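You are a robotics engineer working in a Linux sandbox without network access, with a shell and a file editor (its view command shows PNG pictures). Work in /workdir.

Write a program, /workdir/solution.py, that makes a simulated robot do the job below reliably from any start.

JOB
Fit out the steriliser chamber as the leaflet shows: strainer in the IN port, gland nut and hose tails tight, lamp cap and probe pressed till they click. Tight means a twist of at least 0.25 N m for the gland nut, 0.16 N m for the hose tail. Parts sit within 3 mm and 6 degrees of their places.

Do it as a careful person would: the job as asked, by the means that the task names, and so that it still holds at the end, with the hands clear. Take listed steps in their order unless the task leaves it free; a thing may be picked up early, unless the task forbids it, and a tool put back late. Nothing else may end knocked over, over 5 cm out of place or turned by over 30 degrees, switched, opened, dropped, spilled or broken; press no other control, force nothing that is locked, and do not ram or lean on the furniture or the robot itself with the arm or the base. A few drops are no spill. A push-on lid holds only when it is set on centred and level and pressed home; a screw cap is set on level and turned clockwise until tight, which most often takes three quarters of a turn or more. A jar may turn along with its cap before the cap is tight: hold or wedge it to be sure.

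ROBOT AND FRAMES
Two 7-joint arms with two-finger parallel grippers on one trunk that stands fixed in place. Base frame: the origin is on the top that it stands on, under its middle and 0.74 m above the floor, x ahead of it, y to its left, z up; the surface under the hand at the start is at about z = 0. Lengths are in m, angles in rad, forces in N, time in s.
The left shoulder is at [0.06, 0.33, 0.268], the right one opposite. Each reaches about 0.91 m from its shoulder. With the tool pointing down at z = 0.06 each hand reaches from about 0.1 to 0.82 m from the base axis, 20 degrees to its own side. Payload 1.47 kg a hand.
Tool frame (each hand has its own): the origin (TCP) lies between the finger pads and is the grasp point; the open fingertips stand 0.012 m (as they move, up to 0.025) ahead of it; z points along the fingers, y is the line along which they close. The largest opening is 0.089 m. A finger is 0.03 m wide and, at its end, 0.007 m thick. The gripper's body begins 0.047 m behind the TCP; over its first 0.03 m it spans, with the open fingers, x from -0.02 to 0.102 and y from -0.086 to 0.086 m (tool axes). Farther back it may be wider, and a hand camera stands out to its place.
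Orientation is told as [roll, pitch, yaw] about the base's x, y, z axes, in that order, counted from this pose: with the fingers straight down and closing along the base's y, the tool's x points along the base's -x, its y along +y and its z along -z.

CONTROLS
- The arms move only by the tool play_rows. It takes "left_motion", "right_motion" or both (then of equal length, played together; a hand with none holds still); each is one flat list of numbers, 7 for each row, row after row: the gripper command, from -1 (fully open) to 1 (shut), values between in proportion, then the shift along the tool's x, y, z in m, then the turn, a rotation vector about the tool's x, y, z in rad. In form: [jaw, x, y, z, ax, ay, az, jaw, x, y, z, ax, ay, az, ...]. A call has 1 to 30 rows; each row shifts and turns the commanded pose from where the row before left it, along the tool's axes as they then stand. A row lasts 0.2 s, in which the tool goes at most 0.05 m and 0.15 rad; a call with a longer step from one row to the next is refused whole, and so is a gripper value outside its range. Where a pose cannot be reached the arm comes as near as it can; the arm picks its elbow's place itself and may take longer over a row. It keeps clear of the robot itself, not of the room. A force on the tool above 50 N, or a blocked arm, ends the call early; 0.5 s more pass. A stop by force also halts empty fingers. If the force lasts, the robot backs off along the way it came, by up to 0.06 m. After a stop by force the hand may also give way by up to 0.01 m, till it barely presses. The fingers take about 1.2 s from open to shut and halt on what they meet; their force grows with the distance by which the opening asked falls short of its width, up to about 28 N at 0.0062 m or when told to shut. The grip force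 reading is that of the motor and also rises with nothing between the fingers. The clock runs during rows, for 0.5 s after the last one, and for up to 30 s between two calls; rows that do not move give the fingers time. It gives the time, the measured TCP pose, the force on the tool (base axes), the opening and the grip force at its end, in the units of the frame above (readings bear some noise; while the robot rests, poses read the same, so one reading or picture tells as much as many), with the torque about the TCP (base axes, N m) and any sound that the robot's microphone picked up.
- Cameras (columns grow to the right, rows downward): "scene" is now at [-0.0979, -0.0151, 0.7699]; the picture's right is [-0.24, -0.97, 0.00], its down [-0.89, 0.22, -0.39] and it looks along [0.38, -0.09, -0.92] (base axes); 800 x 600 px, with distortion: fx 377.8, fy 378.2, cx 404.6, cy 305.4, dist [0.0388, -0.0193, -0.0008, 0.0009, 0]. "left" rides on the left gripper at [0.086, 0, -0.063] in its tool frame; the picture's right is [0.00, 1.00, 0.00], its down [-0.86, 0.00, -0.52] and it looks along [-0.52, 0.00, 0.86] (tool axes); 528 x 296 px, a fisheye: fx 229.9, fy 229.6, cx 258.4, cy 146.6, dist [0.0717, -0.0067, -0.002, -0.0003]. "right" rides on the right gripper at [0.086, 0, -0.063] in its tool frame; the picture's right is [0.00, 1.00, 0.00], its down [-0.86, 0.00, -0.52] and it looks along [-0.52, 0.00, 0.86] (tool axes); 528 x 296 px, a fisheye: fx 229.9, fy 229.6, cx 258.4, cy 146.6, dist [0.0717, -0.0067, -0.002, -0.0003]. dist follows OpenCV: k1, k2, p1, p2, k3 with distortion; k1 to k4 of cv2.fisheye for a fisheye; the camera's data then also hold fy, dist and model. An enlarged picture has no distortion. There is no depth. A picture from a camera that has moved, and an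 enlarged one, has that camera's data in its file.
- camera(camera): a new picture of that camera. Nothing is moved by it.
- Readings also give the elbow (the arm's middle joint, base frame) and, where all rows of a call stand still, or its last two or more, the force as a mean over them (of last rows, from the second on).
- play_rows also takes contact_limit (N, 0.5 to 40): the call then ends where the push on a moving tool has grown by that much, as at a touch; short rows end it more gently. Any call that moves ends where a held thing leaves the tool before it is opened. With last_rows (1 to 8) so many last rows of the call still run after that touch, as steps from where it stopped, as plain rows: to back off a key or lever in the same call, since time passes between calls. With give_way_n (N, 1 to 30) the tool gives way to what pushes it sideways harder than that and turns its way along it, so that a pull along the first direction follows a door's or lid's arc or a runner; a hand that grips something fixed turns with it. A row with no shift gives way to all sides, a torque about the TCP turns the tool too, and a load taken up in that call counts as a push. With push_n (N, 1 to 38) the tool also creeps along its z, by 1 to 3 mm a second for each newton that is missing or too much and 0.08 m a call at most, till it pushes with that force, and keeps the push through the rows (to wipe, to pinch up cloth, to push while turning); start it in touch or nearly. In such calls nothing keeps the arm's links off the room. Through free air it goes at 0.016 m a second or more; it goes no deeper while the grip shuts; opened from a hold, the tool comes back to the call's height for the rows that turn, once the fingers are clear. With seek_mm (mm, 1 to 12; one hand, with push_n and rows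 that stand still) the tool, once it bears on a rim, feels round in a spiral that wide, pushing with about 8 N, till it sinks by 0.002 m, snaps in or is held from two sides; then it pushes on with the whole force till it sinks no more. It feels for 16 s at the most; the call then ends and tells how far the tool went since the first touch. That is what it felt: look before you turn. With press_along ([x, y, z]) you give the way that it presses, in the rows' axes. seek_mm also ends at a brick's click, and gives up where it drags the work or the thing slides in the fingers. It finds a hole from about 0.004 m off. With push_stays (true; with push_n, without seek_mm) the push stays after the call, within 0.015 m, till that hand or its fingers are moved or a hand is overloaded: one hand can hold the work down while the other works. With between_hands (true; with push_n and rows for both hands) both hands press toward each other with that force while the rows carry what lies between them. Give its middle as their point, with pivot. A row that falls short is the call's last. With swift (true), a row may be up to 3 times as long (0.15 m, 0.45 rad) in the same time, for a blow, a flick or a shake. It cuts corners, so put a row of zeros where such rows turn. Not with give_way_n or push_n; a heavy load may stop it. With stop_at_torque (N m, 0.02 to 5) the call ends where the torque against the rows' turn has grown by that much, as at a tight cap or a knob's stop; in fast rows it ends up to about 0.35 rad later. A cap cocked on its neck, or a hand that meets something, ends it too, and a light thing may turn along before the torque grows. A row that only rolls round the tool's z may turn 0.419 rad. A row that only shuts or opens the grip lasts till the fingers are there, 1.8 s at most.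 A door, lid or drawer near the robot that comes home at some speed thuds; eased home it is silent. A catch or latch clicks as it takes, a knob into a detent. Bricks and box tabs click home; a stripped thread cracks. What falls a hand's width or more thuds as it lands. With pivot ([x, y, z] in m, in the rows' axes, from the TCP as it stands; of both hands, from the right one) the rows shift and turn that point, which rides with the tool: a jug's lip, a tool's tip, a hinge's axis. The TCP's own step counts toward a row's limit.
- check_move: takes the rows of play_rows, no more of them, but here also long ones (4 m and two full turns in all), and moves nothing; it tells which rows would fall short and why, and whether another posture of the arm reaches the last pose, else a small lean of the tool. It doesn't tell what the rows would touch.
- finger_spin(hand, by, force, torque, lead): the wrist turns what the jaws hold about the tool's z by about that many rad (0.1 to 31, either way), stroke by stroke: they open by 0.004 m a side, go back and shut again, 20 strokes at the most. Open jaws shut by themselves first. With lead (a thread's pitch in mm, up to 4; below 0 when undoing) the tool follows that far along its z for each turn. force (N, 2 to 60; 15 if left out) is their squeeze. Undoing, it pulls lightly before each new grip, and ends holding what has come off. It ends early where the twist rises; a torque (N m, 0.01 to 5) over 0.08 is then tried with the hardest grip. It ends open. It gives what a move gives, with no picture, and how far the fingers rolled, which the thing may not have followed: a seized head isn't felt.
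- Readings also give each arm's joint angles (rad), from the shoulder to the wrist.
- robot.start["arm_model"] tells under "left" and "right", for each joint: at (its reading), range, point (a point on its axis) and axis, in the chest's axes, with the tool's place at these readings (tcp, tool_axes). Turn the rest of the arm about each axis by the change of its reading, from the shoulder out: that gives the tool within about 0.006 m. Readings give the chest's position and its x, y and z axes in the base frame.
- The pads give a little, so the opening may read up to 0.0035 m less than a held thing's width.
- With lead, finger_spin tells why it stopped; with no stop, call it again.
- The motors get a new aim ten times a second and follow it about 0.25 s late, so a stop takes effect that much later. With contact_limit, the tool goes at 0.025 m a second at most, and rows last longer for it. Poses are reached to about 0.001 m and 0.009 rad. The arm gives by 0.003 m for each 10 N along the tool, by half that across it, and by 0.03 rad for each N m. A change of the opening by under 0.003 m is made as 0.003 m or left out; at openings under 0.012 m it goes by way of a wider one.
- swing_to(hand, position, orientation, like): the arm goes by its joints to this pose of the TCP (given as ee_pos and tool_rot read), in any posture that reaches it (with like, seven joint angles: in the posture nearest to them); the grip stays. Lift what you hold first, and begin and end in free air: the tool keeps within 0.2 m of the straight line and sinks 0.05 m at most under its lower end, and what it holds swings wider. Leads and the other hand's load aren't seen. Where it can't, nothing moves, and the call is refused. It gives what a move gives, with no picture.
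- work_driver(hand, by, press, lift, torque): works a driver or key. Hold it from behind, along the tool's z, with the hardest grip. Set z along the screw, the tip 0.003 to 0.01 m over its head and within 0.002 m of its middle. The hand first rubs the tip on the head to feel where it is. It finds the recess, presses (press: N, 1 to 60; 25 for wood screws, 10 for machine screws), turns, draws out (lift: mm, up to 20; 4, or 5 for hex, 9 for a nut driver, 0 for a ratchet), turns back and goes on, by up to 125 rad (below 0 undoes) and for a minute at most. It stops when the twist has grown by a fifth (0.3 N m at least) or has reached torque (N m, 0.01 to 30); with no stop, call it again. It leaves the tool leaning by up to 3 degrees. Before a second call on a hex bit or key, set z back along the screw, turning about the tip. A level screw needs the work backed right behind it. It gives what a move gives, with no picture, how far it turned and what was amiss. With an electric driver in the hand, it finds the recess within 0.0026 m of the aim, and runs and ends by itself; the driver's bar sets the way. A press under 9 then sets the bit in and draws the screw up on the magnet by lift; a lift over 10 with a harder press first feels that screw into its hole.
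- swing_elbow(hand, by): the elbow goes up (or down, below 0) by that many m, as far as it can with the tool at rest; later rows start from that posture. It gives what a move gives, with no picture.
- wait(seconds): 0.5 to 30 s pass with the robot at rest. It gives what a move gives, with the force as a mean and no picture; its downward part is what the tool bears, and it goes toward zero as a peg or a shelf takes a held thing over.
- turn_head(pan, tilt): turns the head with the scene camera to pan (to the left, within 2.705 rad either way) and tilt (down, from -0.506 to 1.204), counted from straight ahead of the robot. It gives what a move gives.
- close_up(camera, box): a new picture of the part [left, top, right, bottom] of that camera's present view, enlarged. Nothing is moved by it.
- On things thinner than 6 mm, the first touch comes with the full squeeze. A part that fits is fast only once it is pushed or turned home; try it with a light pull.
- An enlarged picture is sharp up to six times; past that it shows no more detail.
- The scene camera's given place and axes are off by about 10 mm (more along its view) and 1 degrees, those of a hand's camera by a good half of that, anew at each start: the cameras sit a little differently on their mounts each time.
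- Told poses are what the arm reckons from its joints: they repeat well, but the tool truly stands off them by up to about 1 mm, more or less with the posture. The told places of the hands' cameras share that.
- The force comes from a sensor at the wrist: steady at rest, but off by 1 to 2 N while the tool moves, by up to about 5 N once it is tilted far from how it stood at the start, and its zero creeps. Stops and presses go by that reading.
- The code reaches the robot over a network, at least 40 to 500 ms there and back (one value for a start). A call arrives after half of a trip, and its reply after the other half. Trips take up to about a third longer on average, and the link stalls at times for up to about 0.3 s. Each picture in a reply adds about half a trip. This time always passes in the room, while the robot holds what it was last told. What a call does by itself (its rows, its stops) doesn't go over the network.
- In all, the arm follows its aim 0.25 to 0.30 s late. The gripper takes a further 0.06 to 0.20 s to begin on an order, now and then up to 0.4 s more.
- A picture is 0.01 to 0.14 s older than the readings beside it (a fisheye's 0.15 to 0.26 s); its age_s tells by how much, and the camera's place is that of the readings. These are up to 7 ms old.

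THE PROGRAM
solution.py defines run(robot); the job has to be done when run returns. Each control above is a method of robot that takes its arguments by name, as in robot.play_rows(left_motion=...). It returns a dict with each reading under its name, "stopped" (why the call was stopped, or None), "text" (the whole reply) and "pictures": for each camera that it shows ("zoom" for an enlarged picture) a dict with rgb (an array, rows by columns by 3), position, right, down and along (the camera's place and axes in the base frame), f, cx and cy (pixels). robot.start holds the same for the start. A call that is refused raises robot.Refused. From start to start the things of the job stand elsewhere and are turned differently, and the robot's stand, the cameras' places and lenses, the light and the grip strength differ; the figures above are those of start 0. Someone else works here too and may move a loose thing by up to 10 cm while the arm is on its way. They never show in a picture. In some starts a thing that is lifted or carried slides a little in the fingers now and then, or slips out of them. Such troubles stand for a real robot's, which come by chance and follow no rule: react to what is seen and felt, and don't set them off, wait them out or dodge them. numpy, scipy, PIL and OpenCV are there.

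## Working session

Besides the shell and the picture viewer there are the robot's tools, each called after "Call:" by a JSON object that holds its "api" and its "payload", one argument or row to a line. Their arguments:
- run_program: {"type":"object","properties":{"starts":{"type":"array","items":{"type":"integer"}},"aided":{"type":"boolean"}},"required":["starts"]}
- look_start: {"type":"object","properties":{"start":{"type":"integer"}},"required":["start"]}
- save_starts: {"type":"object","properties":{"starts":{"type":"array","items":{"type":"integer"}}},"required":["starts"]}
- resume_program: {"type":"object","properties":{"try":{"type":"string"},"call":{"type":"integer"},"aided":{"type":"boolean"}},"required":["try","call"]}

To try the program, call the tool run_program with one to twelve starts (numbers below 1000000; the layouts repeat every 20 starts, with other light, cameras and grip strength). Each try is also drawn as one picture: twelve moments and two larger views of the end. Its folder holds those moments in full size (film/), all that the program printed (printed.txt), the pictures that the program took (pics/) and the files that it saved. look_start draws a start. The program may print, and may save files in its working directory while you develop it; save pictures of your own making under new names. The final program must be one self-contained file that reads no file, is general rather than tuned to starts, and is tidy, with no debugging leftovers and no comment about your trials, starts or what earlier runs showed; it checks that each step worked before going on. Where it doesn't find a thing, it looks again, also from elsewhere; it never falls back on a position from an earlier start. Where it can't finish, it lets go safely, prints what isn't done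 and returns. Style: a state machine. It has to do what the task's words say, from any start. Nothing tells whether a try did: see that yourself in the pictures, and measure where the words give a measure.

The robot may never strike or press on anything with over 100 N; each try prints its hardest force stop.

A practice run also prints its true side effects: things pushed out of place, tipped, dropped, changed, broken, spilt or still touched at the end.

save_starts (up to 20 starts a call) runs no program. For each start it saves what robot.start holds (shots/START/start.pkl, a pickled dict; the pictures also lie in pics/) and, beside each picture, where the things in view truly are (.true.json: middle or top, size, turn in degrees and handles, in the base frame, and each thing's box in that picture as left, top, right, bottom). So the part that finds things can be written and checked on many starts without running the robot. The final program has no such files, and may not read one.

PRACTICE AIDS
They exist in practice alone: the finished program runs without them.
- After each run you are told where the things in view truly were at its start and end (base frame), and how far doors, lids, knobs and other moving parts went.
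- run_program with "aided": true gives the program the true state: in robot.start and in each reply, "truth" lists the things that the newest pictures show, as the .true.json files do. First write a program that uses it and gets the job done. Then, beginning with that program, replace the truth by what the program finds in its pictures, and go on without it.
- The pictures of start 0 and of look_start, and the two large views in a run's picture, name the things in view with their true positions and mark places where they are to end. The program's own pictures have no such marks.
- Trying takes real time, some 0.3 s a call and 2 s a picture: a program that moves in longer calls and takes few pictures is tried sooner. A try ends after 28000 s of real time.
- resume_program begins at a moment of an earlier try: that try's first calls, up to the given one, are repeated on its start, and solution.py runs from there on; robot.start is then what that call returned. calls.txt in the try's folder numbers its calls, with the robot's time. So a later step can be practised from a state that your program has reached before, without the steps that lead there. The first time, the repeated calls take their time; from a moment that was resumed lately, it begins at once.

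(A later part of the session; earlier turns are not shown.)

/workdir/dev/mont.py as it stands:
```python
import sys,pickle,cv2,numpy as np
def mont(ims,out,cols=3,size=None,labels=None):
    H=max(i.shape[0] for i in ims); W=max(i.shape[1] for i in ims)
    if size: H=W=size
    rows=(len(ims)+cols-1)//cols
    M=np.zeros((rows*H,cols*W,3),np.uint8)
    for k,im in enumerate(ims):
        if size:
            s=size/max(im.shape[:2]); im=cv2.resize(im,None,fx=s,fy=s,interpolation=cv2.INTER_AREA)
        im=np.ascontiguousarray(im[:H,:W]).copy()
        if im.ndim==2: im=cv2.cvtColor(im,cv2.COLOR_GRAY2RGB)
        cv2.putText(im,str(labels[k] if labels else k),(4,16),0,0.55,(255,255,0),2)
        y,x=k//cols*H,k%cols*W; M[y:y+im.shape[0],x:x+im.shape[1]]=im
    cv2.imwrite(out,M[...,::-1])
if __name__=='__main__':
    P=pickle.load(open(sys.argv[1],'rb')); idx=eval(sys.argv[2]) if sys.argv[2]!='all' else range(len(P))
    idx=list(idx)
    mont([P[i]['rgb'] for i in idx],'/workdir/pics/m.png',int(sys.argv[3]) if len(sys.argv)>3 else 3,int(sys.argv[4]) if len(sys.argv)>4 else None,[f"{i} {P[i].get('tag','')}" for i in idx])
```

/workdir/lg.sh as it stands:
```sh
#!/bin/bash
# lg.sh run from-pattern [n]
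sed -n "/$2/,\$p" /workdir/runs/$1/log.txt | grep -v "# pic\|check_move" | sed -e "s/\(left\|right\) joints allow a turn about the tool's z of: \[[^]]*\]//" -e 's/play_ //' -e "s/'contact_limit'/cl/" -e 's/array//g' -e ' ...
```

```bash
cd /workdir && cat src/d_models.py && ./lg.sh 032_start8 "STATE insert seal" 62 260
```

```text
# ---------------------------------------------------------------- the robot's and the job's things

FULL_OPENING = 0.0888
CAMERA_TILT = math.radians(31.1)
CAMERA_MOUNT = pose([0.086, 0, -0.063], about_y(-CAMERA_TILT) @ about_z(np.pi / 2))


def fingertip(opening):
    """How far the fingertips stand ahead of the TCP; they swing on 55 mm links."""
    return math.sqrt(0.055 ** 2 - (opening / 2 - 0.008935) ** 2) - 0.030039


def finger_solids(opening):
    """Pad, plate and rib of both fingers."""
    half, tip = 500 * opening + 0.1, 1000 * fingertip(opening) - 0.2
    return [box((-wide, wide), (side * (half + inner), side * (half + outer)), (tip - 50, tip - short))
            for side in (-1, 1)
            for wide, inner, outer, short in ((14, 0, 1.8, 0.8), (15.2, 1.8, 7, 0), (8, 7, 14, 11.7))]


def hand_solids(opening):
    """Knuckles, body and wrist."""
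    half, tip = 500 * opening, 1000 * fingertip(opening)
    wide = max(half + 44, 62)
    return [*(box((-15, 15), (side * (half + 3), side * (half + 32)), (tip - 60, tip - 37)) for side in (-1, 1)),
            box((-14, 14), (-wide, wide), (-72, -28)), box((-22, 22), (-52, 52), (-85, -47)),
            box((-37, 37), (-52, 52), (-155, -80)), box((-57, -33), (-22, 22), (-122, -82)),
            lathe([(-190, 40), (-155, 40)])]


CAMERA_SOLIDS = [box((74, 110), (-15, 15), (-104, -60)), box((35, 80), (-15, 15), (-130, -92))]
ARM_FOOT = [lathe([(0, 65), (12, 65)]), lathe([(12, 50), (150, 50)]), lathe([(150, 90), (330, 90)]),
            box((-115, -40), (-30, 30), (0, 60))]
MAST = [lathe([(0, 53), (52, 53)]), lathe([(52, 42), (85, 42)]), box((-95, 73), (-31, 31), (82, 102)),
        rod(vec(0, 0, 0.1), vec(-0.2, 0, 0.75), 0.027)]

NECK, IN_PORT, OUT_PORT, PROBE_PORT = (0, 0), (0, 0.080), (0, -0.080), (-0.058, 0)


def threaded_port(y, foot, top):
    return [lathe([(foot, 11.1), (top - 11.6, 11.1)], at=(0, y)),
            lathe([(top - 11.6, 9.9), (top, 9.6)], [(top - 30, 6.7), (top - 0.7, 6.7), (top, 7.5)], at=(0, y))]


CHAMBER = [box((-85, 50), (-115, 115), (0, 9)), lathe([(9, 32.4), (13, 32.4)]), lathe([(13, 24.9), (93, 24.9)]),
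           lathe([(93, 16.5), (105, 16.3)], [(60, 11.75), (103.9, 11.75), (105, 13)]),
           *threaded_port(80, 9, 56), *threaded_port(-80, 49, 90),
           lathe([(9, 8.9), (55, 8.9)], [(20, 3.6), (53.6, 3.6), (55, 5)], at=(-58, 0)),
           rod(vec(0, 0.02, 0.020), vec(0, 0.075, 0.020), 0.007), rod(vec(0, -0.02, 0.060), vec(0, -0.075, 0.060), 0.007),
           rod(vec(-0.02, 0, 0.0285), vec(-0.055, 0, 0.0285), 0.0035)]
LEAFLET = [Box(pose([-0.019, 0, 0.1315], about_y(0.52)), vec(0.002, 0.21, 0.1525))]
BLOCK = [box((-100, 100), (-28, 28), (0, 28))]
CARTON = [box((-75, 75), (-65, 65), (0, 115))]
LEVEL = np.pi / 2

# Colours are ranges of red against blue, of green against both, and of brightness, told from the chamber's white plate.
MAT = ((-0.5, -0.18), (-0.04, 0.03), (-2.0, -0.1))
BROWN = ((0.4, 0.75), (0.0, 0.1), (-1.4, -0.3))
CLEAR = ((-0.35, 0.4), (-0.03, 0.07), (-1.2, -0.3))
RED = ((0.7, 1.4), (-0.7, -0.42), (-2.0, -0.4))
BLUE = ((-1.45, -0.78), (-0.07, 0.08), (-2.0, -0.3))
PURPLE = ((-0.25, 0.1), (-0.16, -0.08), (-1.0, -0.1))
BLACK = ((-0.05, 0.04), (-0.03, 0.02), (-2.4, -0.85))
GREEN = ((-0.45, -0.04), (0.14, 0.6), (-2.0, -0.5))
GREY = ((-0.15, -0.085), (-0.03, 0.0), (-1.5, -0.5))
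YELLOW = ((0.75, 1.8), (0.27, 0.7), (-1.3, 0.0))


@dataclass(eq=False)
class Kind:
    """A kind of part. Its frame lies under its middle as it stands in the chamber, with z up."""
    name: str
    colour: tuple
    solids: list
    width: float        # across the place where it is gripped
    zone: tuple         # heights between which it may be gripped
    tip: float          # height of the fingertips in a grip from above
    leans: tuple        # angles from upright at which it can come to rest
    stands: bool = True
    squeeze: float = 0.009
    hole: float = 0.0   # how far from the middle of the block its hole lies

    @property
    def height(self):
        return max(solid.frame[2, 3] + solid.half[2] for solid in self.solids)

    @property
    def radius(self):
        return max(solid.half[0] for solid in self.solids)

    def core(self):
        """Points within its coloured body; a thin pin is bare metal."""
        return np.vstack([solid.frame[:3, 3] * 0.15 + solid.skin(0.005) * 0.85 for solid in self.solids if solid.half[0] > 0.003])

    def waist(self):
        """Points on its axis, one to the millimetre, wherever it is as wide as at its grip."""
        points = np.outer(np.arange(0, self.height, 0.001), UP)
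        radii = [np.interp(solid.local(points)[1], *solid.outside.T, left=0, right=0) for solid in self.solids]
        return points[np.max(radii, 0) > self.width / 2 - 0.0008]

    def span(self, grasp):
        """Its width between the pads, with the tool at this pose in its frame."""
        return self.height if abs(grasp[2, 1]) > 0.7 else self.width

    def lowest(self, frame):
        """The height of its lowest point at a pose."""
        heights, radii = np.vstack([solid.outside + [solid.frame[2, 3], 0] for solid in self.solids]).T
        return frame[2, 3] + (heights * frame[2, 2] - radii * length(frame[2, :2])).min()

    def middle(self, frame):
        return frame[..., :3, 3] + frame[..., :3, 2] * self.height / 2

    def resting(self, place, lean=0.0, bearing=0.0):
        """Its pose on a level surface, with its middle over the place and its top leaning toward the bearing."""
        bearing = bearing if math.sin(lean) > 0.1 else 0.0
        frame = pose(place, about_z(bearing) @ about_y(lean) @ about_z(np.pi)) @ pose(-UP * self.height / 2)
        return shifted(frame, UP * (place[2] - self.lowest(frame)))

    def rests(self, place, leans=None, bearings=None):
        """Its poses of rest over the place; by default all of them."""
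        if bearings is None:
            bearings = np.linspace(0, 2 * np.pi, max(24, int(self.height / 0.003)), endpoint=False)
        return [self.resting(place, lean, bearing) for lean in leans or self.leans
                for bearing in (bearings if math.sin(lean) > 0.1 else [0])]

    def settled(self, frame, floor=0.0):
        """The pose of rest that is nearest to the frame."""
        lean, bearing = attitude(frame)
        return self.resting([*self.middle(frame)[:2], floor], min(self.leans, key=lambda rest: abs(rest - lean)), bearing)


def attitude(frame):
    """How far the frame's z leans from upright, and toward which bearing."""
    return math.atan2(length(frame[:2, 2]), frame[2, 2]), math.atan2(frame[1, 2], frame[0, 2])


SLEEVE = Kind("quartz sleeve", CLEAR, [lathe([(0, 9.5), (2, 11), (100, 11)], [(100, 9)], opaque=False)],
              0.022, (0.08, 0.1), 0.0895, (0, LEVEL), stands=False, hole=0.075)
SEAL = Kind("sleeve seal", RED, [lathe([(0, 16.5), (8, 16.5)], [(0, 11.3), (7, 11.3), (8, 12.3)])],
            0.033, (0, 0.008), 0.002, (0,), squeeze=0.013)
NUT = Kind("gland nut", BLUE, [lathe([(0, 24.6), (20, 24.6), (22, 23.8)], [(0, 11.6), (21.3, 11.6), (22, 12.4)])],
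           0.050, (0, 0.022), 0.004, (0, LEVEL, np.pi))
LAMP = Kind("purple lamp", PURPLE, [lathe([(0, 6.3), (1.3, 7.5), (98, 7.5), (117, 7.5), (118.4, 6.2)], [(118.4, 3.1)])],
            0.015, (0.1, 0.118), 0.105, (0, LEVEL), stands=False, hole=0.020)
CAP = Kind("lamp cap", BLACK, [lathe([(0, 14), (27.5, 14), (31, 10)], [(0, 11.3), (12, 11.3)])], 0.028, (0.002, 0.027), 0.008, (0, LEVEL, np.pi))
STRAINER = Kind("inlet strainer", GREEN, [lathe([(0, 5), (1, 6), (5, 6), (27, 6), (31, 6), (32, 5)])], 0.012, (0.018, 0.032), 0.021, (0, LEVEL))
TAIL = Kind("hose tail", GREY, [lathe([(0, 16), (19, 16)], [(0, 10.5), (12, 10.5)]), lathe([(19, 15.3), (23.5, 5.8)]),
                                lathe([(23.5, 6), (39.6, 6.35), (46, 5.4)], [(30, 4.45), (46, 4.45)])],
            0.032, (0, 0.019), 0.003, (0, LEVEL, 1.945))
PROBE = Kind("temperature probe", YELLOW, [lathe([(0, 1.7), (2, 2.95), (21, 2.95)]), lathe([(21, 9.4), (41.2, 9.4), (45, 7)])],
             0.019, (0.022, 0.043), 0.028, (LEVEL, 1.25, np.pi), stands=False)


@dataclass
class Step:
    """One step of the leaflet; the heights are those of the part's foot."""
    name: str
    kind: Kind
    place: tuple        # in the chamber's frame
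    entry: float        # where it first meets the chamber
    inside: float       # below this it is past the rim
    deep: float         # how far the fingers take it
    home: float         # where it ends
    press: bool = False
    torque: float = 0.0
    pitch: float = 0.0


STEPS = [Step("quartz sleeve in the neck", SLEEVE, NECK, 0.105, 0.095, 0.018, 0.018),
         Step("seal over the sleeve", SEAL, NECK, 0.118, 0.118, 0.112, 0.105),
         Step("gland nut tight", NUT, NECK, 0.118, 0.1045, 0.097, 0.097, torque=0.37, pitch=0.002),
         Step("lamp in the sleeve", LAMP, NECK, 0.119, 0.105, 0.022, 0.022),
         Step("lamp cap clicked on", CAP, NECK, 0.141, 0.132, 0.118, 0.118, press=True),
         Step("strainer in the IN port", STRAINER, IN_PORT, 0.056, 0.048, 0.0365, 0.034),
         Step("hose tail tight on IN", TAIL, IN_PORT, 0.066, 0.0545, 0.048, 0.048, torque=0.26, pitch=0.0015),
         Step("hose tail tight on OUT", TAIL, OUT_PORT, 0.090, 0.0885, 0.082, 0.082, torque=0.26, pitch=0.0015),
         Step("probe clicked in", PROBE, PROBE_PORT, 0.055, 0.051, 0.038, 0.034, press=True)]


def seat_of(step, chamber):
    return chamber @ pose([*step.place, step.home])


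@dataclass(eq=False)
class Part:
    kind: Kind
    frame: np.ndarray = None
    fitted: bool = False
    moves: int = 0      # how often it was set down on the table

    @property
    def upright(self):
        return self.frame[2, 2] > 0.7

    @property
    def inverted(self):
        return self.frame[2, 2] < -0.7

    @property
    def in_block(self):
        return self.upright and self.kind.hole > 0

    @property
    def middle(self):
        return self.kind.middle(self.frame)
STATE insert seal call 102 time 202.2 real 732 cpu 60 MB 400
 # 103 204.8 swing r p [370.0,-120.6,198.6] [-0.003,0.002,2.613] F [0.1,0.0,-0.2] T [-0.01,0.0,0.01] w 0.0218 4.7 
 # 105 207.0 r (2,[0.0,0.0,40.0],[0.0,0.0,0.0]) p [370.0,-120.2,158.6] [-0.002,0.002,2.615] F [0.0,-0.1,0.1] T [0.01,-0.02,0.0] w 0.0218 4.4 
MEASURE sleeve seal 0.53 mouth-nom [-0.1 -0.2 -0.5] foot-mouth [-0.5 0.6 15.5] axis [ 0.003 -0.004] est-true (([-0.9, 0.2,-1. ]),0)
 # 108 209.6 r (1,[0.8,0.2,11.3],[0.0,0.01,-0.0]) p [370.2,-121.1,146.9] [-0.002,0.002,2.615] F [0.0,0.1,0.0] T [-0.03,0.0,0.03] w 0.0218 4.0 
 # 109 211.7 r (7,[-0.0,0.0,4.3],[0.0,0.0,0.0]) {cl: 2.5} p [370.6,-120.8,143.3] [-0.004,0.002,2.615] F [-0.1,0.1,0.5] T [-0.02,-0.04,0.01] w 0.0218 4.3 
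INSERTED seal over the sleeve [ 0.4 0.1 117.7]
 # 110 213.0 r (1,[0.0,0.0,0.0],[0.0,0.0,0.0]) p [370.6,-120.8,143.2] [-0.002,0.002,2.615] F [-0.1,0.0,0.0] T [-0.01,-0.02,0.01] w 0.0413 0.0 
STATE check seal call 110 time 213.0 real 776 cpu 60 MB 400
 # 111 214.3 r (3,[0.2,-0.0,-25.1],[0.0,0.0,0.0]) p [370.6,-120.9,168.4] [-0.004,0.002,2.615] F [0.1,-0.3,-0.2] T [0.03,0.0,0.01] w 0.0413 0.0 
INSPECT sleeve seal 0.66 1.0 (([ 0.2,-0.8, 8.7]),([ 33.,-83.])) true ([0.37,-0.123,0.117],np.float64(8.0),32)
STATE press seal call 113 time 215.6 real 787 cpu 60 MB 400
 # 114 218.2 r (1,[0.0,0.0,0.0],[0.0,0.0,0.0]) p [370.5,-120.9,168.2] [-0.002,0.002,2.615] F [0.1,-0.4,-0.2] T [0.05,0.0,0.01] w 0.0 15.4 
 # 116 219.8 r (3,[-0.7,-0.3,-0.3],[0.0,-0.01,-0.34]) p [370.4,-119.8,168.2] [-0.002,0.002,2.961] F [-0.1,-0.1,-0.1] T [0.0,-0.03,0.0] w 0.0 15.1 
 # 117 220.7 r (1,[0.0,0.0,10.0],[0.0,0.0,0.0]) p [369.8,-120.5,158.6] [-0.001,0.002,2.958] F [-0.1,0.0,0.1] T [-0.02,-0.03,0.01] w 0.0 14.9 
 # 118 221.6 r (1,[-0.9,-2.9,0.0],[0.0,0.0,0.0]) p [369.8,-117.3,158.9] [-0.001,0.002,2.958] F [-0.1,0.0,-0.2] T [-0.01,-0.02,0.01] w 0.0 14.9 
 # 119 224.9 r (17,[-1.8,-5.7,15.1],[0.0,0.0,0.0]) {cl: 6} p [369.7,-112.7,151.4] [-0.003,0.002,2.958] F [-0.7,1.3,1.6] T [0.02,-0.03,0.02] w 0.0 14.8 | stopped in row 13 (right hand): TOUCH
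 # 120 226.8 r (9,[-0.9,-2.9,7.6],[0.0,0.0,0.0]) {cl: 6} p [369.5,-113.8,150.3] [-0.001,0.002,2.958] F [-0.5,0.3,0.8] T [-0.05,-0.05,0.01] w 0.0 14.9 | stopped in row 6 (right hand): TOUCH
 # 121 227.7 r (1,[0.0,0.0,-8.0],[0.0,0.0,0.0]) p [368.8,-114.2,157.9] [-0.001,0.002,2.958] F [-0.2,-0.1,-0.2] T [-0.01,-0.04,0.01] w 0.0 15.2 
 # 122 229.2 r (1,[0.0,0.0,0.0],[0.0,0.0,0.0]) p [369.0,-114.0,157.8] [-0.001,0.002,2.958] F [-0.1,-0.1,0.0] T [0.01,-0.02,0.01] w 0.025 0.1 
 # 123 230.2 r (1,[1.8,5.9,6.4],[0.0,0.0,0.0]) p [370.0,-120.3,151.3] [-0.001,0.002,2.958] F [-0.3,-0.3,0.0] T [0.03,-0.06,0.01] w 0.025 0.2 
 # 124 233.5 r (15,[0.0,0.0,15.0],[0.0,0.0,0.0]) {cl: 5} p [370.2,-119.9,142.7] [-0.001,0.002,2.958] F [-0.3,-0.3,0.9] T [0.01,-0.01,0.01] w 0.025 0.2 | stopped in row 13 (right hand): TOUCH
 # 125 234.4 r (1,[0.0,0.0,-20.0],[0.0,0.0,0.0]) p [370.1,-120.4,162.9] [-0.003,0.003,2.958] F [0.1,0.1,-0.2] T [-0.02,0.0,0.0] w 0.025 0.0 
EASED 4.9
STATE check seal call 125 time 234.4 real 846 cpu 60 MB 400
 # 126 235.3 r (1,[0.0,0.0,-5.3],[0.0,0.0,0.0]) p [369.9,-120.2,167.8] [-0.001,0.003,2.958] F [0.0,0.0,-0.2] T [-0.03,-0.01,0.01] w 0.025 0.1 
INSPECT sleeve seal 0.64 0.94 (([ 0.5,-1.6, 8.7]),([ 33.,-87.])) true ([0.371,-0.123,0.117],np.float64(8.0),32)
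STATE press seal call 128 time 236.5 real 854 cpu 61 MB 400
 # 129 238.6 r (1,[0.0,0.0,0.0],[0.0,0.0,0.0]) p [369.9,-120.2,167.7] [-0.001,0.002,2.958] F [0.1,0.1,-0.2] T [-0.05,0.0,0.01] w 0.0 23.0 
 # 131 239.8 r (1,[0.0,0.0,-0.2],[0.0,0.0,0.07]) p [369.9,-120.1,167.7] [-0.002,0.002,2.892] F [0.0,0.0,-0.2] T [-0.01,-0.01,0.01] w 0.0 22.3 
 # 132 240.7 r (1,[0.0,0.0,10.0],[0.0,0.0,0.0]) p [369.8,-119.7,158.1] [-0.002,0.002,2.894] F [0.1,-0.1,-0.2] T [0.01,0.0,0.01] w 0.0 22.8 
 # 133 241.6 r (1,[-0.9,-2.9,0.0],[0.0,0.0,0.0]) p [369.9,-116.6,158.0] [-0.002,0.002,2.892] F [0.1,-0.2,-0.2] T [0.03,0.0,0.01] w 0.0 22.4 
 # 134 244.6 r (17,[-1.8,-5.7,15.0],[0.0,0.0,0.0]) {cl: 6} p [370.4,-114.2,153.1] [-0.002,0.002,2.892] F [-0.2,0.1,1.1] T [-0.02,-0.01,0.02] w 0.0 23.1 | stopped in row 11 (right hand): TOUCH
 # 135 246.2 r (11,[-1.1,-3.7,9.6],[0.0,0.0,0.0]) {cl: 6} p [369.8,-114.5,153.3] [-0.002,0.002,2.892] F [0.0,0.1,1.4] T [0.0,-0.02,0.01] w 0.0 22.8 | stopped in row 4 (right hand): TOUCH
 # 136 247.1 r (1,[0.0,0.0,-8.0],[0.0,0.0,0.0]) p [369.8,-115.2,160.1] [-0.002,0.004,2.892] F [-0.1,0.0,-0.1] T [0.0,-0.02,0.01] w 0.0 22.4 
 # 137 248.6 r (1,[0.0,0.0,0.0],[0.0,0.0,0.0]) p [369.8,-115.0,160.1] [-0.002,0.002,2.892] F [0.0,-0.2,-0.1] T [0.02,-0.01,0.0] w 0.025 0.0 
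 # 138 249.5 r (1,[1.5,4.8,9.2],[0.0,0.0,0.0]) p [369.5,-120.8,151.3] [-0.002,0.002,2.892] F [0.0,-0.1,-0.1] T [-0.01,0.0,0.01] w 0.025 0.0 
 # 139 252.8 r (15,[0.0,0.0,15.0],[0.0,0.0,0.0]) {cl: 5} p [370.0,-119.7,142.6] [-0.002,0.002,2.892] F [0.0,-0.2,0.9] T [-0.02,0.03,0.01] w 0.025 0.2 | stopped in row 13 (right hand): TOUCH
 # 140 253.8 r (1,[0.0,0.0,-20.0],[0.0,0.0,0.0]) p [369.7,-120.2,162.4] [-0.003,0.004,2.892] F [-0.1,0.1,-0.1] T [-0.02,-0.03,0.01] w 0.025 0.0 
EASED 4.8
STATE check seal call 140 time 253.8 real 900 cpu 61 MB 400
 # 141 254.7 r (1,[0.0,0.0,-5.4],[0.0,0.0,0.0]) p [369.9,-120.3,167.6] [-0.003,0.004,2.892] F [0.0,-0.2,-0.1] T [0.0,-0.02,0.0] w 0.025 0.3 
INSPECT sleeve seal 0.64 0.96 (([ 0.4,-1.3, 8.3]),([ 33.,-87.])) true ([0.371,-0.123,0.117],np.float64(8.0),32)
STATE press seal call 143 time 255.9 real 908 cpu 61 MB 400
 # 144 258.1 r (1,[0.0,0.0,0.0],[0.0,0.0,0.0]) p [369.7,-120.3,167.4] [-0.002,0.004,2.892] F [0.1,0.0,-0.2] T [-0.01,0.0,0.0] w 0.0 23.1 
 # 146 259.2 r (1,[0.0,0.0,0.2],[0.0,0.0,-0.0]) p [369.7,-120.3,167.4] [-0.002,0.004,2.892] F [0.1,-0.1,-0.1] T [0.0,0.01,0.0] w 0.0 23.0 
 # 147 260.2 r (1,[0.0,0.0,10.0],[0.0,0.0,0.0]) p [369.9,-120.0,157.5] [-0.002,0.002,2.892] F [0.2,0.0,-0.3] T [-0.02,0.03,0.0] w 0.0 22.5 
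 # 148 261.1 r (1,[-0.9,-2.9,0.0],[0.0,0.0,0.0]) p [369.7,-116.9,157.2] [0.0,0.002,2.892] F [0.0,0.0,-0.1] T [-0.02,-0.03,0.0] w 0.0 22.9 
 # 149 264.3 r (16,[-1.8,-5.7,14.6],[0.0,0.0,0.0]) {cl: 6} p [370.1,-113.3,151.1] [-0.003,0.004,2.89] F [0.1,0.1,0.2] T [-0.01,0.0,0.01] w 0.0 22.5 | stopped in row 12 (right hand): TOUCH
 # 150 266.2 r (9,[-0.9,-2.9,7.5],[0.0,0.0,0.0]) {cl: 6} p [369.8,-113.3,150.2] [-0.005,0.005,2.89] F [0.0,0.0,-0.3] T [-0.01,-0.01,0.01] w 0.0 22.3 | stopped in row 6 (right hand): TOUCH
 # 151 267.1 r (1,[0.0,0.0,-8.0],[0.0,0.0,0.0]) p [369.8,-114.2,159.0] [-0.003,-0.002,2.891] F [0.1,0.0,0.1] T [-0.02,0.0,0.0] w 0.0 22.4 
 # 152 268.4 r (1,[0.0,0.0,0.0],[0.0,0.0,0.0]) p [369.4,-114.1,157.8] [-0.003,-0.002,2.891] F [0.0,0.0,-0.3] T [-0.01,0.0,0.01] w 0.025 0.0 
 # 153 269.3 r (1,[1.8,6.0,6.1],[0.0,0.0,0.0]) p [370.0,-120.2,152.6] [-0.003,-0.002,2.891] F [-0.1,-0.2,0.2] T [0.01,-0.02,0.01] w 0.025 0.0 
 # 154 272.6 r (15,[0.0,0.0,15.0],[0.0,0.0,0.0]) {cl: 5} p [370.2,-119.9,143.3] [-0.003,-0.002,2.891] F [0.0,0.2,1.1] T [0.03,-0.02,0.01] w 0.025 0.3 | stopped in row 13 (right hand): TOUCH
 # 155 273.6 r (1,[0.0,0.0,-20.0],[0.0,0.0,0.0]) p [370.0,-121.1,162.4] [-0.003,-0.002,2.891] F [0.2,0.0,-0.2] T [0.0,0.02,0.01] w 0.025 0.1 
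EASED 5.5
STATE check seal call 155 time 273.6 real 960 cpu 61 MB 400
 # 156 274.5 r (1,[0.0,0.0,-4.7],[0.0,0.0,0.0]) p [370.1,-119.9,167.3] [-0.003,-0.002,2.891] F [-0.1,0.0,-0.2] T [-0.02,-0.03,0.01] w 0.025 0.0 
INSPECT sleeve seal 0.24 0.17 False true ([0.386,-0.108,0.109],np.float64(0.0),90)
 # 159 280.9 swing r p [362.2,-116.6,260.5] [0.002,0.199,-0.396] F [0.0,-0.1,-0.1] T [0.0,-0.01,0.01] w 0.025 0.1 
INSPECT sleeve seal 0.35 0.0 False true ([0.386,-0.108,0.109],np.float64(0.0),90)
 # 162 284.6 swing r p [366.8,-111.6,260.7] [0.002,0.203,-1.204] F [0.0,0.0,0.0] T [-0.01,-0.01,0.0] w 0.025 0.1 
```

```bash
cd /workdir && cat src/i_eyes.py
```

```text
# ---------------------------------------------------------------- looking closely

RECOGNISED, CERTAIN = 0.28, 0.45
# How the seal can rest on the sleeve: its middle aside of and above its place, and its lean.
SEAL_RESTS = ((0, 0, 0), (0, 0.003, 0), (0, 0.013, 0), (0.0005, 0.004, 0.22), (0.0015, 0.007, 0.4), (0.003, 0.008, 0.56))


@dataclass
class Sighting:
    score: float
    kind: Kind
    frame: np.ndarray
    close: bool = False

    @property
    def middle(self):
        return self.kind.middle(self.frame)


def axis_points(kind, frame):
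    return apply(frame, np.outer([0, kind.height], UP))


def yaw_of(frame):
    return math.atan2(frame[1, 0], frame[0, 0])


def filled(view, kind, frames):
    """The share of the part that has its colour in the picture, at each of the poses."""
    return sample(view.likeness(kind.colour), view.project(apply(frames, kind.core))).mean(-1)


def tinted(view, kind, frame):
    """The share of what nothing hides of the part that has its colour in the picture."""
    points = apply(frame, kind.core)
    points = points[view.visible(points)]
    return view.at(view.likeness(kind.colour), points).mean() if len(points) else 0.0


def standing_out(view, kind, frame):
    """By how much more the part's colour shows within its outline than just round it."""
    shape = view.covered(placed(kind.solids, frame))
    millimetres = 1000 * length(kind.middle(frame) - view.eye) / view.focal[0] * cv2.distanceTransform(1 - shape, cv2.DIST_L2, 3)
    far = length(kind.middle(frame) - view.eye)
    free = view.covered([solid for solid in view.blockers if length(solid.frame[:3, 3] - view.eye) < far]) == 0
    inside, around = free & (shape > 0), free & (millimetres > 1.2) & (millimetres < 4)
    likeness = view.likeness(kind.colour)
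    if inside.sum() <= 0.3 * shape.sum() or not around.any():
        return 0.0
    return likeness[inside].mean() - likeness[around].mean()


def resemblance(view, kind, frame):
    """How well the picture shows such a part at the pose, from 0 to 1, by its outline and, unless it is of glass, its colour."""
    relative = inverse(view.frame) @ frame
    outline = Outline(view, kind.solids, relative, 0.001).agreement(relative[None], 0.0005)[0]
    return float(outline if kind in (SLEEVE, LAMP) else outline * np.clip(standing_out(view, kind, frame) / 0.45, 0, 1))


def recognise(view, kind, frames, reach):
    """Fits a resting part to the picture, within reach of one of the poses."""
    def merit(trials):
        return 0.4 * filled(view, kind, trials) - unusual(trials[0])

    def unusual(frame):
        return 0.06 * (frame[2, 2] < -0.7)

    def fit(rough):
        middle = kind.middle(rough)

        def moved(values):
            return pose(middle + values[:3], about_z(values[3])) @ shifted(rough, -middle)
        values, _ = refine([(view, kind.solids, lambda v: inverse(view.frame) @ moved(v))], np.zeros(4),
                           vec(0.005, 0.005, 0.0005, 0.15), [0.003, 0.002, 0.001, 0.0007], 0.001)
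        return Sighting(resemblance(view, kind, moved(values)) - unusual(rough), kind, moved(values * [1, 1, 0, 1]))
    rough = sweep(view, kind.solids, frames, spread_over(reach, reach, 0, step=0.002), 0.002, 0.002, merit)
    return max(map(fit, rough[:4]), key=lambda sighting: sighting.score)


def white_of(view, chamber):
    """The tones in which a view shows the chamber's plate."""
    points = apply(chamber, spread_over(0.06, 0.105, 0, step=0.005) + vec(-0.0175, 0, 0.009))
    return np.median(view.at(view.tones(), points[view.behind(placed(CHAMBER[1:], chamber)).visible(points)]), 0)


class Eyes:
    def __init__(self, world, planner):
        self.world, self.planner = world, planner

    def vantage(self, arm, target, yaws, tilts, distance, past=()):
        """A pose from which the arm's camera looks at the target, past the given solids, or None."""
        cameras = np.array([tool_rotation(yaw, tilt) for yaw in yaws for tilt in tilts]) @ CAMERA_MOUNT[:3, :3]
        eyes = target - distance * cameras[:, :, 2]
        clear = ~hidden(np.tile(target, (len(eyes), 1)), eyes, past)
        return self.planner.best(arm, pose(eyes, cameras)[clear] @ inverse(CAMERA_MOUNT), max(arm.opening, arm.width), 0.0)

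    def face(self, arm, target, yaws, tilts, distance):
        reach = self.vantage(arm, target, yaws, tilts, distance)
        if not reach:
            raise Unreachable(f"the {arm.hand} hand cannot get to where it should look from")
        self.world.travel(arm, reach.tool, reach.joints)

    def calibrate(self, arm):
        """Finds how the camera sits, from the fingers and the chamber seen from two sides."""
        spread = vec(0.03, 0.03, 0.2, 0.005, 0.005, 0.008, 0.01, 0.01, 0.01)
        prior = np.r_[self.world.chamber[:2, 3], yaw_of(self.world.chamber), np.zeros(6)]
        values, sightings, side = prior.copy(), [], arm.chain.side
        arm.calibration = Calibration()

        def see(view, solids, relative):
            view.frame = view.told @ nudge(values[3:])
            sightings.append((view, solids, relative))

        for yaws, tilts, distance, opening in ((vec(0, -0.25 * side), (0.4,), 0.28, 0.03),
                                               (side * vec(1.3, 1.6), (0, -0.2), 0.24, 0.01)):
            target, first = vec(*values[:2], 0.05), not sightings
            arm.grip(opening)
            self.face(arm, target, yaws, tilts, distance)
            view, fingers = arm.look(target, 0.13), finger_solids(arm.width)
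            close = arm.look(apply(arm.aim, UP[None] * 0.012), 0.04)
            close.blockers = close.blockers[len(fingers):]
            if first:
                shifts = spread_over(0.014, 0.014, 0.024, step=0.002) @ close.frame[:3, :3].T
                found = sweep(close, fingers, [close.tool], shifts, 0.002, 0.002)[0]
                values[3:6] = (close.tool - found)[:3, 3] @ close.frame[:3, :3]
            see(close, fingers, lambda v: inverse(CAMERA_MOUNT @ nudge(v[3:])))
            values, _ = refine(sightings, values, spread, [0.002, 0.001], prior=prior)
            see(view, CHAMBER, lambda v, told=view.told: inverse(told @ nudge(v[3:])) @ standing(v))
            if first:
                turned = [standing(prior[:3] + UP * yaw) for yaw in np.arange(-0.12, 0.13, 0.03)]
                found = sweep(view, CHAMBER, turned, spread_over(0.052, 0.052, 0, step=0.004), 0.004, 0.005)[0]
                values[:3] = *found[:2, 3], yaw_of(found)
            values, share = refine(sightings, values, spread, [0.005, 0.003, 0.002, 0.001, 0.0008], prior=prior)
        if share < 0.35:
            raise Setback(f"the {arm.hand} camera does not show the chamber as expected")
        view.frame = view.told @ nudge(values[3:])
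        arm.chamber = self.world.chamber = standing(values)
        arm.calibration = Calibration(nudge(values[3:]), white_of(view, arm.chamber))
        return share

    def locate(self, arm, part, reach=0.018):
        """Looks closely for a part near where it is thought to rest; notes its pose and tells if it is there."""
        kind, frame = part.kind, part.frame
        view = arm.look(axis_points(kind, frame), kind.radius + reach + 0.005).behind(self.world.things(part))
        lean, bearing = attitude(frame)
        place = vec(*part.middle[:2], kind.lowest(frame))
        sightings = [recognise(view, kind, kind.rests(place, [lean], bearing + np.arange(-4, 5) * 0.1), reach)]
        if sightings[0].score < CERTAIN and not part.in_block:
            sightings.append(recognise(view, kind, kind.rests(place), reach))
        best = max(sightings, key=lambda sighting: sighting.score)
        if best.score > RECOGNISED:
            part.frame = best.frame
        return best.score > RECOGNISED

    def built(self):
        """The chamber's solids with the parts that are in it, in its own frame."""
        return CHAMBER + [solid for step, part in zip(STEPS, self.world.parts) if part.fitted
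                          for solid in placed(part.kind.solids, seat_of(step, np.eye(4)))]

    def chamber_in(self, view, arm):
        """The chamber's pose as this very picture shows it."""
        to_camera = inverse(view.frame)
        shift, _ = refine([(view, self.built(), lambda v: to_camera @ shifted(arm.chamber, v))], np.zeros(3),
                          vec(0.002, 0.002, 0.0007), [0.003, 0.0015, 0.0008], 0.001)
        return shifted(arm.chamber, shift)

    def measure(self, arm, step):
        """With a part held over its place: notes how it lies in the hand, and returns where its way in begins."""
        kind, entry = arm.part.kind, vec(*step.place, step.entry)[None]
        points = np.vstack([axis_points(kind, arm.aim @ arm.hold), apply(arm.chamber, entry) - UP * 0.02])
        view = arm.look(points, kind.radius + 0.012)
        arm.hold = self.hold_in(view.behind(placed(self.built(), arm.chamber)), arm)
        view = view.behind(placed(kind.solids, view.tool @ arm.hold))
        chamber = self.chamber_in(view, arm)
        mouth = apply(chamber, entry)[0]
        return mouth + self.sleeve_lean(view, chamber) if kind is SEAL else mouth

    @staticmethod
    def hold_in(view, arm):
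        """The held part's pose in the tool frame; between the pads it may have slid and tipped."""
        kind, to_camera = arm.part.kind, inverse(view.frame) @ view.tool
        pads, middle = pose(UP * (fingertip(kind.width) - 0.006)), pose(UP * kind.height / 2)
        squash = np.diag([1, arm.width / kind.width + 0.01 if kind is SEAL else 1, 1, 1])

        def moved(values, hold):
            return pads @ nudge(values) @ inverse(pads) @ hold

        def fit(hold):
            def seen(values):
                """The size is left free, as it tells the distance too poorly."""
                return to_camera @ moved(values, hold) @ middle @ np.diag([*[1 + values[6]] * 3, 1]) @ inverse(middle) @ squash
            values, share = refine([(view, kind.solids, seen)], np.zeros(7), vec(0.001, 0.0003, 0.0012, 0.005, 0.04, 0.005, 0.03),
                                   [0.003, 0.002, 0.0012, 0.0008], 0.001)
            return share, moved(values, hold)
        share, hold = fit(arm.hold)
        if share < 0.45:
            tipped = [view.tool @ moved(np.eye(6)[4] * tip, arm.hold) for tip in np.arange(-8, 9) * 0.04]
            slides = spread_over(0.006, 0, 0.009, step=0.001) @ view.tool[:3, :3].T
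            rough = sweep(view, kind.solids, tipped @ squash, slides, 0.001, 0.001,
                          lambda _: -length(slides * [25, 25, 10]))[0] @ inverse(squash)
            slid_share, slid = fit(inverse(view.tool) @ rough)
            if slid_share > 1.3 * share:
                share, hold = slid_share, slid
        D['share'] = share
        return hold

    @staticmethod
    def sleeve_lean(view, chamber):
        """How far the top of the sleeve, which stands loosely in the neck, is off the neck's axis."""
        seat, view = seat_of(STEPS[0], chamber), view.behind(placed(CHAMBER, chamber))
        shift, _ = refine([(view, SLEEVE.solids, lambda v: inverse(view.frame) @ shifted(seat, v))], np.zeros(3),
                          vec(0.001, 0.001, 0.0002), [0.002, 0.001, 0.0006], 0.0007)
        return shift * [1, 1, 0]

    def inspect_round(self, arm, step):
        """Draws the hand up and inspects the step's part, from other sides too if it is not seen at first."""
        top = seat_of(step, arm.chamber)[:3, 3] + UP * step.kind.height
        if length(arm.aim[:3, 3] - top) < 0.1:
            arm.move(shifted(arm.aim, UP * max(top[2] + 0.055 - arm.aim[2, 3], 0)), step=0.012)
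            if (frame := self.inspect(arm, step)) is not None:
                return frame
        for yaws in (vec(-0.4, 0, 0.4), arm.chain.side * vec(1.2, 1.6, 2.0)):
            self.face(arm, top, yaws, (0.2,), 0.24)
            if (frame := self.inspect(arm, step)) is not None:
                return frame
        return None

    def inspect(self, arm, step):
        """The pose of the step's part in the chamber, or None if it is not seen there."""
        kind, seat = step.kind, seat_of(step, arm.chamber)
        view = arm.look(apply(seat, UP[None] * max(kind.height - 0.015, 0)), kind.radius + 0.03)
        chamber = self.chamber_in(view.behind(placed(kind.solids, seat)), arm)
        view, seat = view.behind(placed(self.built(), chamber)), seat_of(step, chamber)
        if kind is SEAL:
            frames = [shifted(seat, UP * 0.004) @ pose(np.zeros(3), about_z(bearing)) @ pose([aside, 0, above], about_y(lean))
                      @ pose(UP * -0.004) for aside, above, lean in SEAL_RESTS for bearing in (SPINS if lean else [0])]
            shifts, spread = spread_over(0.001, 0.001, 0.001, step=0.001), vec(0.001, 0.001, 0.002, 0.1, 0.1, 0.001)
        else:
            aside = vec(0, -0.0012, 0.0012)
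            frames, shifts = [seat], grid(aside, aside, np.arange(-0.002, step.entry - step.home + 0.004, 0.001)[:30])
            spread = vec(0.0005, 0.0005, 0.002, 0.01, 0.01, 0.001)
        rough = sweep(view, kind.solids, frames, shifts, 0.0015, 0.001)[0]
        values, share = refine([(view, kind.solids, lambda v: inverse(view.frame) @ rough @ nudge(v))], np.zeros(6), spread,
                               [0.002, 0.0012, 0.0008], 0.001)
        frame = rough @ nudge(values)
        D['share'] = share; D['tint'] = tinted(view, kind, frame)
        return frame if share + (0.1 if kind in (SLEEVE, LAMP) else 0.3 * tinted(view, kind, frame)) > 0.4 else None
```

```bash
cd /workdir && for r in runs/02[5-9]* runs/03*; do x=$(grep -a "INSPECT sleeve seal" $r/log.txt 2>/dev/null | sed -e 's/.*np.float64(//' -e 's/)//g' -e 's/ //g' | tr '\n' ' '); [ -n "$x" ] && echo "$r: $x"; done; cat src/f_rig.py
```

```text
runs/028_start0: 8.0,26 0.0,0 
runs/028_start1: 9.0,37 0.0,0 
runs/028_start2: 8.0,23 0.0,0 
runs/028_start3: 9.0,27 0.0,0 
runs/031_start10: 8.0,28 8.0,26 0.0,0 
runs/031_start19: 8.0,32 8.0,32 5.0,14 0.0,0 
runs/031_start4: 9.0,32 0.0,0 
runs/031_start7: 6.0,15 0.0,0 
runs/032_start11: 8.0,32 8.0,32 0.0,0 
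runs/032_start12: 9.0,25 0.0,0 
runs/032_start13: 9.0,29 0.0,0 
runs/032_start14: 8.0,29 0.0,0 
runs/032_start15: 8.0,23 0.0,0 
runs/032_start16: 8.0,32 0.0,0 
runs/032_start5: 0.0,0 
runs/032_start6: -92.0,90 -92.0,90 -92.0,90 -92.0,90 -92.0,90 -92.0,90 -92.0,90 -92.0,90 -92.0,90 
runs/032_start8: 8.0,32 8.0,32 8.0,32 0.0,90 0.0,90 0.0,90 -99.0,159 -99.0,159 -99.0,159 -99.0,159 -99.0,159 -99.0,159 -99.0,159 -99.0,159 -99.0,159 -99.0,159 -99.0,159 -99.0,159 
runs/032_start9: 9.0,29 9.0,28 9.0,27 9.0,20 0.0,0 


# ---------------------------------------------------------------- the robot

class Setback(Exception):
    """Something did not work; the step may be tried again."""


class Unreachable(Setback):
    """The arm did not get where it was sent."""


class OutOfTime(Exception):
    """The job has taken far longer than it should."""


class Rig:
    """The robot with its latest readings."""

    def __init__(self, robot):
        self.robot = robot
        self.readings = dict(robot.start)
        self.settled = True
        self.clicks = 0
        self.deadline = 3000.0              # by the robot's clock
        self.calibration = Calibration()    # of the scene camera
        self.overview = None
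        self.arms = [Arm(self, hand) for hand in HANDS]

    def call(self, control, **arguments):
        if self.readings["time"] > self.deadline:
            raise OutOfTime
        reply = getattr(self.robot, control)(**arguments)
        self.readings.update(reply)
        self.clicks += any(sound in str(reply.get("heard")) for sound in ("snap", "click"))
        if control in ("play_rows", "swing_to", "turn_head"):
            self.settled = False
        return reply

    def settle(self):
        if not self.settled:
            self.call("wait", seconds=0.5)
            self.settled = True

    def picture(self, camera, region=None):
        self.settle()
        if region is None:
            return self.call("camera", camera=camera)["pictures"][camera]
        return self.call("close_up", camera=camera, box=region)["pictures"]["zoom"]

    def look(self, points=None, margin=0.0):
        """A picture from the scene camera, enlarged round the points if there are any."""
        region = None
        if points is not None:
            region = region_round(View(self.overview, told_pose(self.overview), self.calibration), np.atleast_2d(points), margin)
        picture = self.picture("scene", region)
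        if region is None:
            self.overview = picture
        return View(picture, told_pose(picture), self.calibration)

    def other(self, arm):
        return self.arms[arm is self.arms[0]]


def region_round(view, points, margin):
    """The part of a view that holds the points with a margin in m round them, or None."""
    pixels = view.project(points)
    if not view.shows(pixels.mean(0), 4):
        return None
    border = margin * view.focal[0] / length(points - view.eye).min()
    half = max((np.ptp(pixels, axis=0) / 2 + border).max(), view.size[0] / 20)
    middle = (pixels.min(0) + pixels.max(0)) / 2
    return [int(v) for v in (*np.maximum(middle - half, 0), *np.minimum(middle + half, view.size))]


class Arm:
    """One arm with its hand, its camera and the pose that it was last told to take."""

    def __init__(self, rig, hand):
        self.rig, self.hand = rig, hand
        self.chain = Chain(hand, rig.readings)
        self.lens = rig.readings["pictures"][hand]
        self.calibration = Calibration()
        self.chamber = None     # the chamber's pose as this arm reckons it
        self.aim = self.tool
        self.opening = FULL_OPENING
        self.part = None        # what it holds
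        self.hold = None        # that part's pose in the tool frame

    def reading(self, name):
        return np.array(self.rig.readings[f"{self.hand}_{name}"], float)

    @property
    def tool(self):
        return pose(self.reading("ee_pos"), Rotation.from_euler("xyz", self.reading("tool_rot")).as_matrix() @ FINGERS_DOWN)

    @property
    def joints(self):
        return self.reading("joint angles")

    @property
    def width(self):
        return float(self.reading("grip_width"))

    @property
    def force(self):
        return self.reading("contact_force")

    @property
    def twist(self):
        """The torque with which a thing resists being turned clockwise, seen from above."""
        return float(self.reading("wrist_torque")[2])

    @property
    def holding(self):
        """Whether its part is still between the fingers; the soft seal shows only in their force."""
        if self.part.kind is SEAL:
            return self.reading("finger_force") > 1
        return self.width > self.part.kind.span(inverse(self.hold)) - 0.004

    def rows_to(self, goal, step, angle):
        """Rows that lead straight from the present aim to the goal."""
        shift = goal[:3, 3] - self.aim[:3, 3]
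        rotvec = rotvec_of(self.aim[:3, :3].T @ goal[:3, :3])
        count = int(max(length(shift) / step, length(rotvec) / angle)) + 1
        return [np.r_[shift / count @ self.aim[:3, :3] @ turn(rotvec * i / count), rotvec / count] for i in range(count)]

    def motion(self, rows):
        jaw = float(np.clip(1 - 2 * self.opening / FULL_OPENING, -1, 1))
        return {f"{self.hand}_motion": [float(value) for row in rows for value in (jaw, *row)]}

    def play(self, rows, **options):
        """Plays the rows; returns why they were stopped, or None."""
        for first in range(0, len(rows), 30):
            stopped = self.rig.call("play_rows", **self.motion(rows[first:first + 30]), **options)["stopped"]
            if stopped:
                return stopped
        return None

    def glide(self, goal, step=0.03, angle=0.12, **options):
        """Goes straight to the goal; returns why it was stopped short of it, or None."""
        begin = self.aim
        stopped = self.play(self.rows_to(goal, step, angle), **options)
        self.aim = goal
        if stopped and "measured" in stopped:
            self.aim = self.tool
        elif stopped:
            way = np.r_[goal[:3, 3] - begin[:3, 3], 0.05 * rotvec_of(goal[:3, :3] @ begin[:3, :3].T)]
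            gone = np.r_[self.tool[:3, 3] - begin[:3, 3], 0.05 * rotvec_of(self.tool[:3, :3] @ begin[:3, :3].T)]
            way *= gone @ way / (way @ way + 1e-12)
            self.aim = pose(begin[:3, 3] + way[:3], turn(way[3:] / 0.05) @ begin[:3, :3])
        if not same_pose(self.aim, self.tool, 0.002 + 0.0008 * length(self.force), 0.04):
            self.aim = self.tool
        return stopped

    def move(self, goal, **options):
        """Goes straight to the goal through free air."""
        for _ in range(2):
            stopped = self.glide(goal, **options)
            if stopped:
                raise Setback(f"the {self.hand} hand {stopped}")
            if self.aim is goal:
                return
        if not same_pose(goal, self.tool, 0.005, 0.06):
            raise Unreachable(f"the {self.hand} hand fell short")

    def can_glide(self, goal):
        reply = self.rig.call("check_move", **self.motion(self.rows_to(goal, 0.04, 0.4)))
        return "short by" not in reply["text"]

    def swing(self, goal, joints):
        orientation = Rotation.from_matrix(goal[:3, :3] @ FINGERS_DOWN).as_euler("xyz")
        try:
            stopped = self.rig.call("swing_to", hand=self.hand, position=goal[:3, 3].tolist(),
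                                    orientation=orientation.tolist(), like=joints.tolist())["stopped"]
        except self.rig.robot.Refused as refusal:
            raise Unreachable(f"the {self.hand} arm cannot swing there: {refusal}")
        self.aim = goal
        if stopped or not same_pose(goal, self.tool, 0.01, 0.06):
            self.aim = self.tool
            raise (Setback if stopped else Unreachable)(f"the {self.hand} arm's swing fell short: {stopped}")

    def grip(self, opening):
        opening = float(np.clip(opening, 0, FULL_OPENING))
        if abs(opening - self.opening) > 0.001:
            self.opening = opening
            self.play([np.zeros(6)])

    def look(self, points=None, margin=0.0):
        """A picture from the hand's camera, enlarged round the points if there are any."""
        region = None
        if points is not None:
            region = region_round(View(self.lens, self.aim @ CAMERA_MOUNT, self.calibration), np.atleast_2d(points), margin)
        picture = self.rig.picture(self.hand, region)
        tool = pose(self.tool[:3, 3], (told_pose(picture) @ inverse(CAMERA_MOUNT))[:3, :3])
        view = View(picture, tool @ CAMERA_MOUNT, self.calibration)
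        view.tool = tool
        view.blockers = placed(finger_solids(self.width) + hand_solids(self.width)[:4], tool)
        return view


def same_pose(a, b, distance, angle):
    return length(a[:3, 3] - b[:3, 3]) < distance and length(rotvec_of(a[:3, :3] @ b[:3, :3].T)) < angle
```

```bash
cd /workdir && cat dev/v1.py dev/lib.py | head -70; grep -a "# pic" runs/032_start8/log.txt | sed -n '20,40p' | cut -c1-120
```

```text
from lib import *
def pics(run,f):
    out=[]
    with open(f'/workdir/runs/{run}/pics.pkl','rb') as fh:
        i=0
        while True:
            try: p=pickle.load(fh)
            except EOFError: break
            p['i']=i; i+=1
            if f(p): p['rgb']=cv2.imdecode(p.pop('jpg'),1); out.append(p)
    return out
if __name__=='__main__':
    P=pics(sys.argv[1],lambda p:eval(sys.argv[2]))
    print([(p['i'],p['n'],p['tag']) for p in P])
    S=int(os.environ.get('S',330)); C=int(os.environ.get('C',4))
    ims=[cv2.resize(p['rgb'],(S,S),interpolation=cv2.INTER_AREA) for p in P][:int(os.environ.get('N',8))]
    while len(ims)%C: ims.append(ims[0]*0)
    cv2.imwrite('m.png',np.vstack([np.hstack(ims[i:i+C]) for i in range(0,len(ims),C)])[...,::-1])
import glob,sys,os,pickle,time
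_src=''.join(open(f).read() for f in sorted(glob.glob('/workdir/src/[a-y]_*.py')))
exec(compile(_src,'SRC','exec'),globals())
sys.path.insert(0,'/workdir/dev')
from mont import mont
D={}
np.set_printoptions(precision=4,suppress=True,linewidth=200)
def overlay(view,items,k=1.0,crop=None,gamma=1.0,spacing=0.0015):
    im=(255*(view.rgb/255.)**gamma).astype(np.uint8); o=np.zeros(2)
    if crop is not None:
        c=[int(max(0,x)) for x in crop]; im=im[c[1]:c[3],c[0]:c[2]]; o=np.array(c[:2])
    im=cv2.resize(im,None,fx=k,fy=k,interpolation=cv2.INTER_CUBIC)
    for n,(solids,frame) in enumerate(items):
        ol=Outline(view,solids,inverse(view.frame)@frame,spacing)
        for u in (ol.pixels-o+0.5)*k-0.5: cv2.circle(im,(int(u[0]*16),int(u[1]*16)),10,[(255,0,255),(0,255,0),(255,255,0)][n%3],-1,cv2.LINE_AA,4)
    return im
def rpy2R(r): return Rotation.from_euler('xyz',r).as_matrix()@FINGERS_DOWN
def sharp(view,solids,frame,spacing=0.001):
    ol=Outline(view,solids,inverse(view.frame)@frame,spacing)
    if len(ol.points)<2: return 0,0
    t=sample(view.tensor(),ol.pixels[None])[0]; al=(t[:,1:]*ol.doubled).sum(1)
    return (np.maximum(t[:,0]+al,0)**0.25*np.clip(al/(t[:,0]+1),0,1)).sum(),len(t)
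def scan(build,D,keys,sight,span=1.5,step=0.25,verbose=True):
    # sight: list of (view, frame); build(D)-> solids
    for k in keys:
        base=build(D); mod=build({**D,k:D[k]+0.3})
        sig=lambda s: np.r_[s.frame.ravel(),s.half,*( [s.outside.ravel(),s.bore.ravel()] if isinstance(s,Round) else [])]
        idx=[i for i,(a,b) in enumerate(zip(base,mod)) if np.abs(sig(a)-sig(b)).max()>1e-7]
        vals=D[k]+np.arange(-span,span+1e-6,step); sc=[]
        for v in vals:
            S=build({**D,k:v}); tot=n=0
            for view,F in sight:
                old=view.blockers; view.blockers=old+placed([s for i,s in enumerate(S) if i not in idx],F)
                a,b=sharp(view,[S[i] for i in idx],F); tot+=a; n+=b; view.blockers=old
            sc.append(tot/max(n,1))
        sc=np.array(sc); i=sc.argmax(); best=vals[i]
        if 0<i<len(sc)-1: best+=step*0.5*(sc[i-1]-sc[i+1])/(sc[i-1]-2*sc[i]+sc[i+1])
        if verbose: print(k,round(D[k],2),'->',round(best,2),'contrast',round(sc.max()/np.median(sc),3),flush=True)
        D[k]=round(float(best),2)
    return D
exec(open('/workdir/dev/truthw.py').read(),globals())
def load(run):
    out=[]
    with open(f'/workdir/runs/{run}/pics.pkl','rb') as f:
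        while True:
            try: p=pickle.load(f)
            except EOFError: break
            if isinstance(p,list): return p
            p['rgb']=cv2.imdecode(p.pop('jpg'),1); out.append(p)
    return out
def view_of(p,correction=None):
    c=p.get('correction') if correction is None else correction
  # pic 19 call 44 sleeve:find_parts>find_parts>overview
  # pic 20 call 45 sleeve:find_parts>find_parts>overview
  # pic 21 call 46 sleeve:find_parts>find_parts>overview
  # pic 22 call 47 sleeve:find_parts>find_parts>overview
  # pic 23 call 48 sleeve:find_parts>find_parts>overview
  # pic 24 call 51 sleeve:find_parts>find_parts>look_over
  # pic 25 call 55 sleeve:approach>locate
  # pic 26 call 64 sleeve:line_up>measure
  # pic 27 call 72 sleeve:inspect_round>inspect
  # pic 28 call 78 seal:approach>locate
  # pic 29 call 95 seal:approach>locate
  # pic 30 call 107 seal:line_up>measure
  # pic 31 call 113 seal:inspect_round>inspect
  # pic 32 call 128 seal:inspect_round>inspect
  # pic 33 call 143 seal:inspect_round>inspect
  # pic 34 call 158 seal:inspect_round>inspect
  # pic 35 call 161 seal:inspect_round>inspect
  # pic 36 call 164 seal:inspect_round>inspect
  # pic 37 call 174 seal:inspect_round>inspect
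  # pic 38 call 178 seal:inspect_round>inspect
  # pic 39 call 181 seal:inspect_round>inspect
```

```bash
cd /workdir/dev && S=420 C=3 N=6 python v1.py 032_start8 "p['i'] in (29,30,31,33,34,36)"
```

```text
[(29, 95, 'seal:approach>locate'), (30, 107, 'seal:line_up>measure'), (31, 113, 'seal:inspect_round>inspect'), (33, 143, 'seal:inspect_round>inspect'), (34, 158, 'seal:inspect_round>inspect'), (36, 164, 'seal:inspect_round>inspect')]
```

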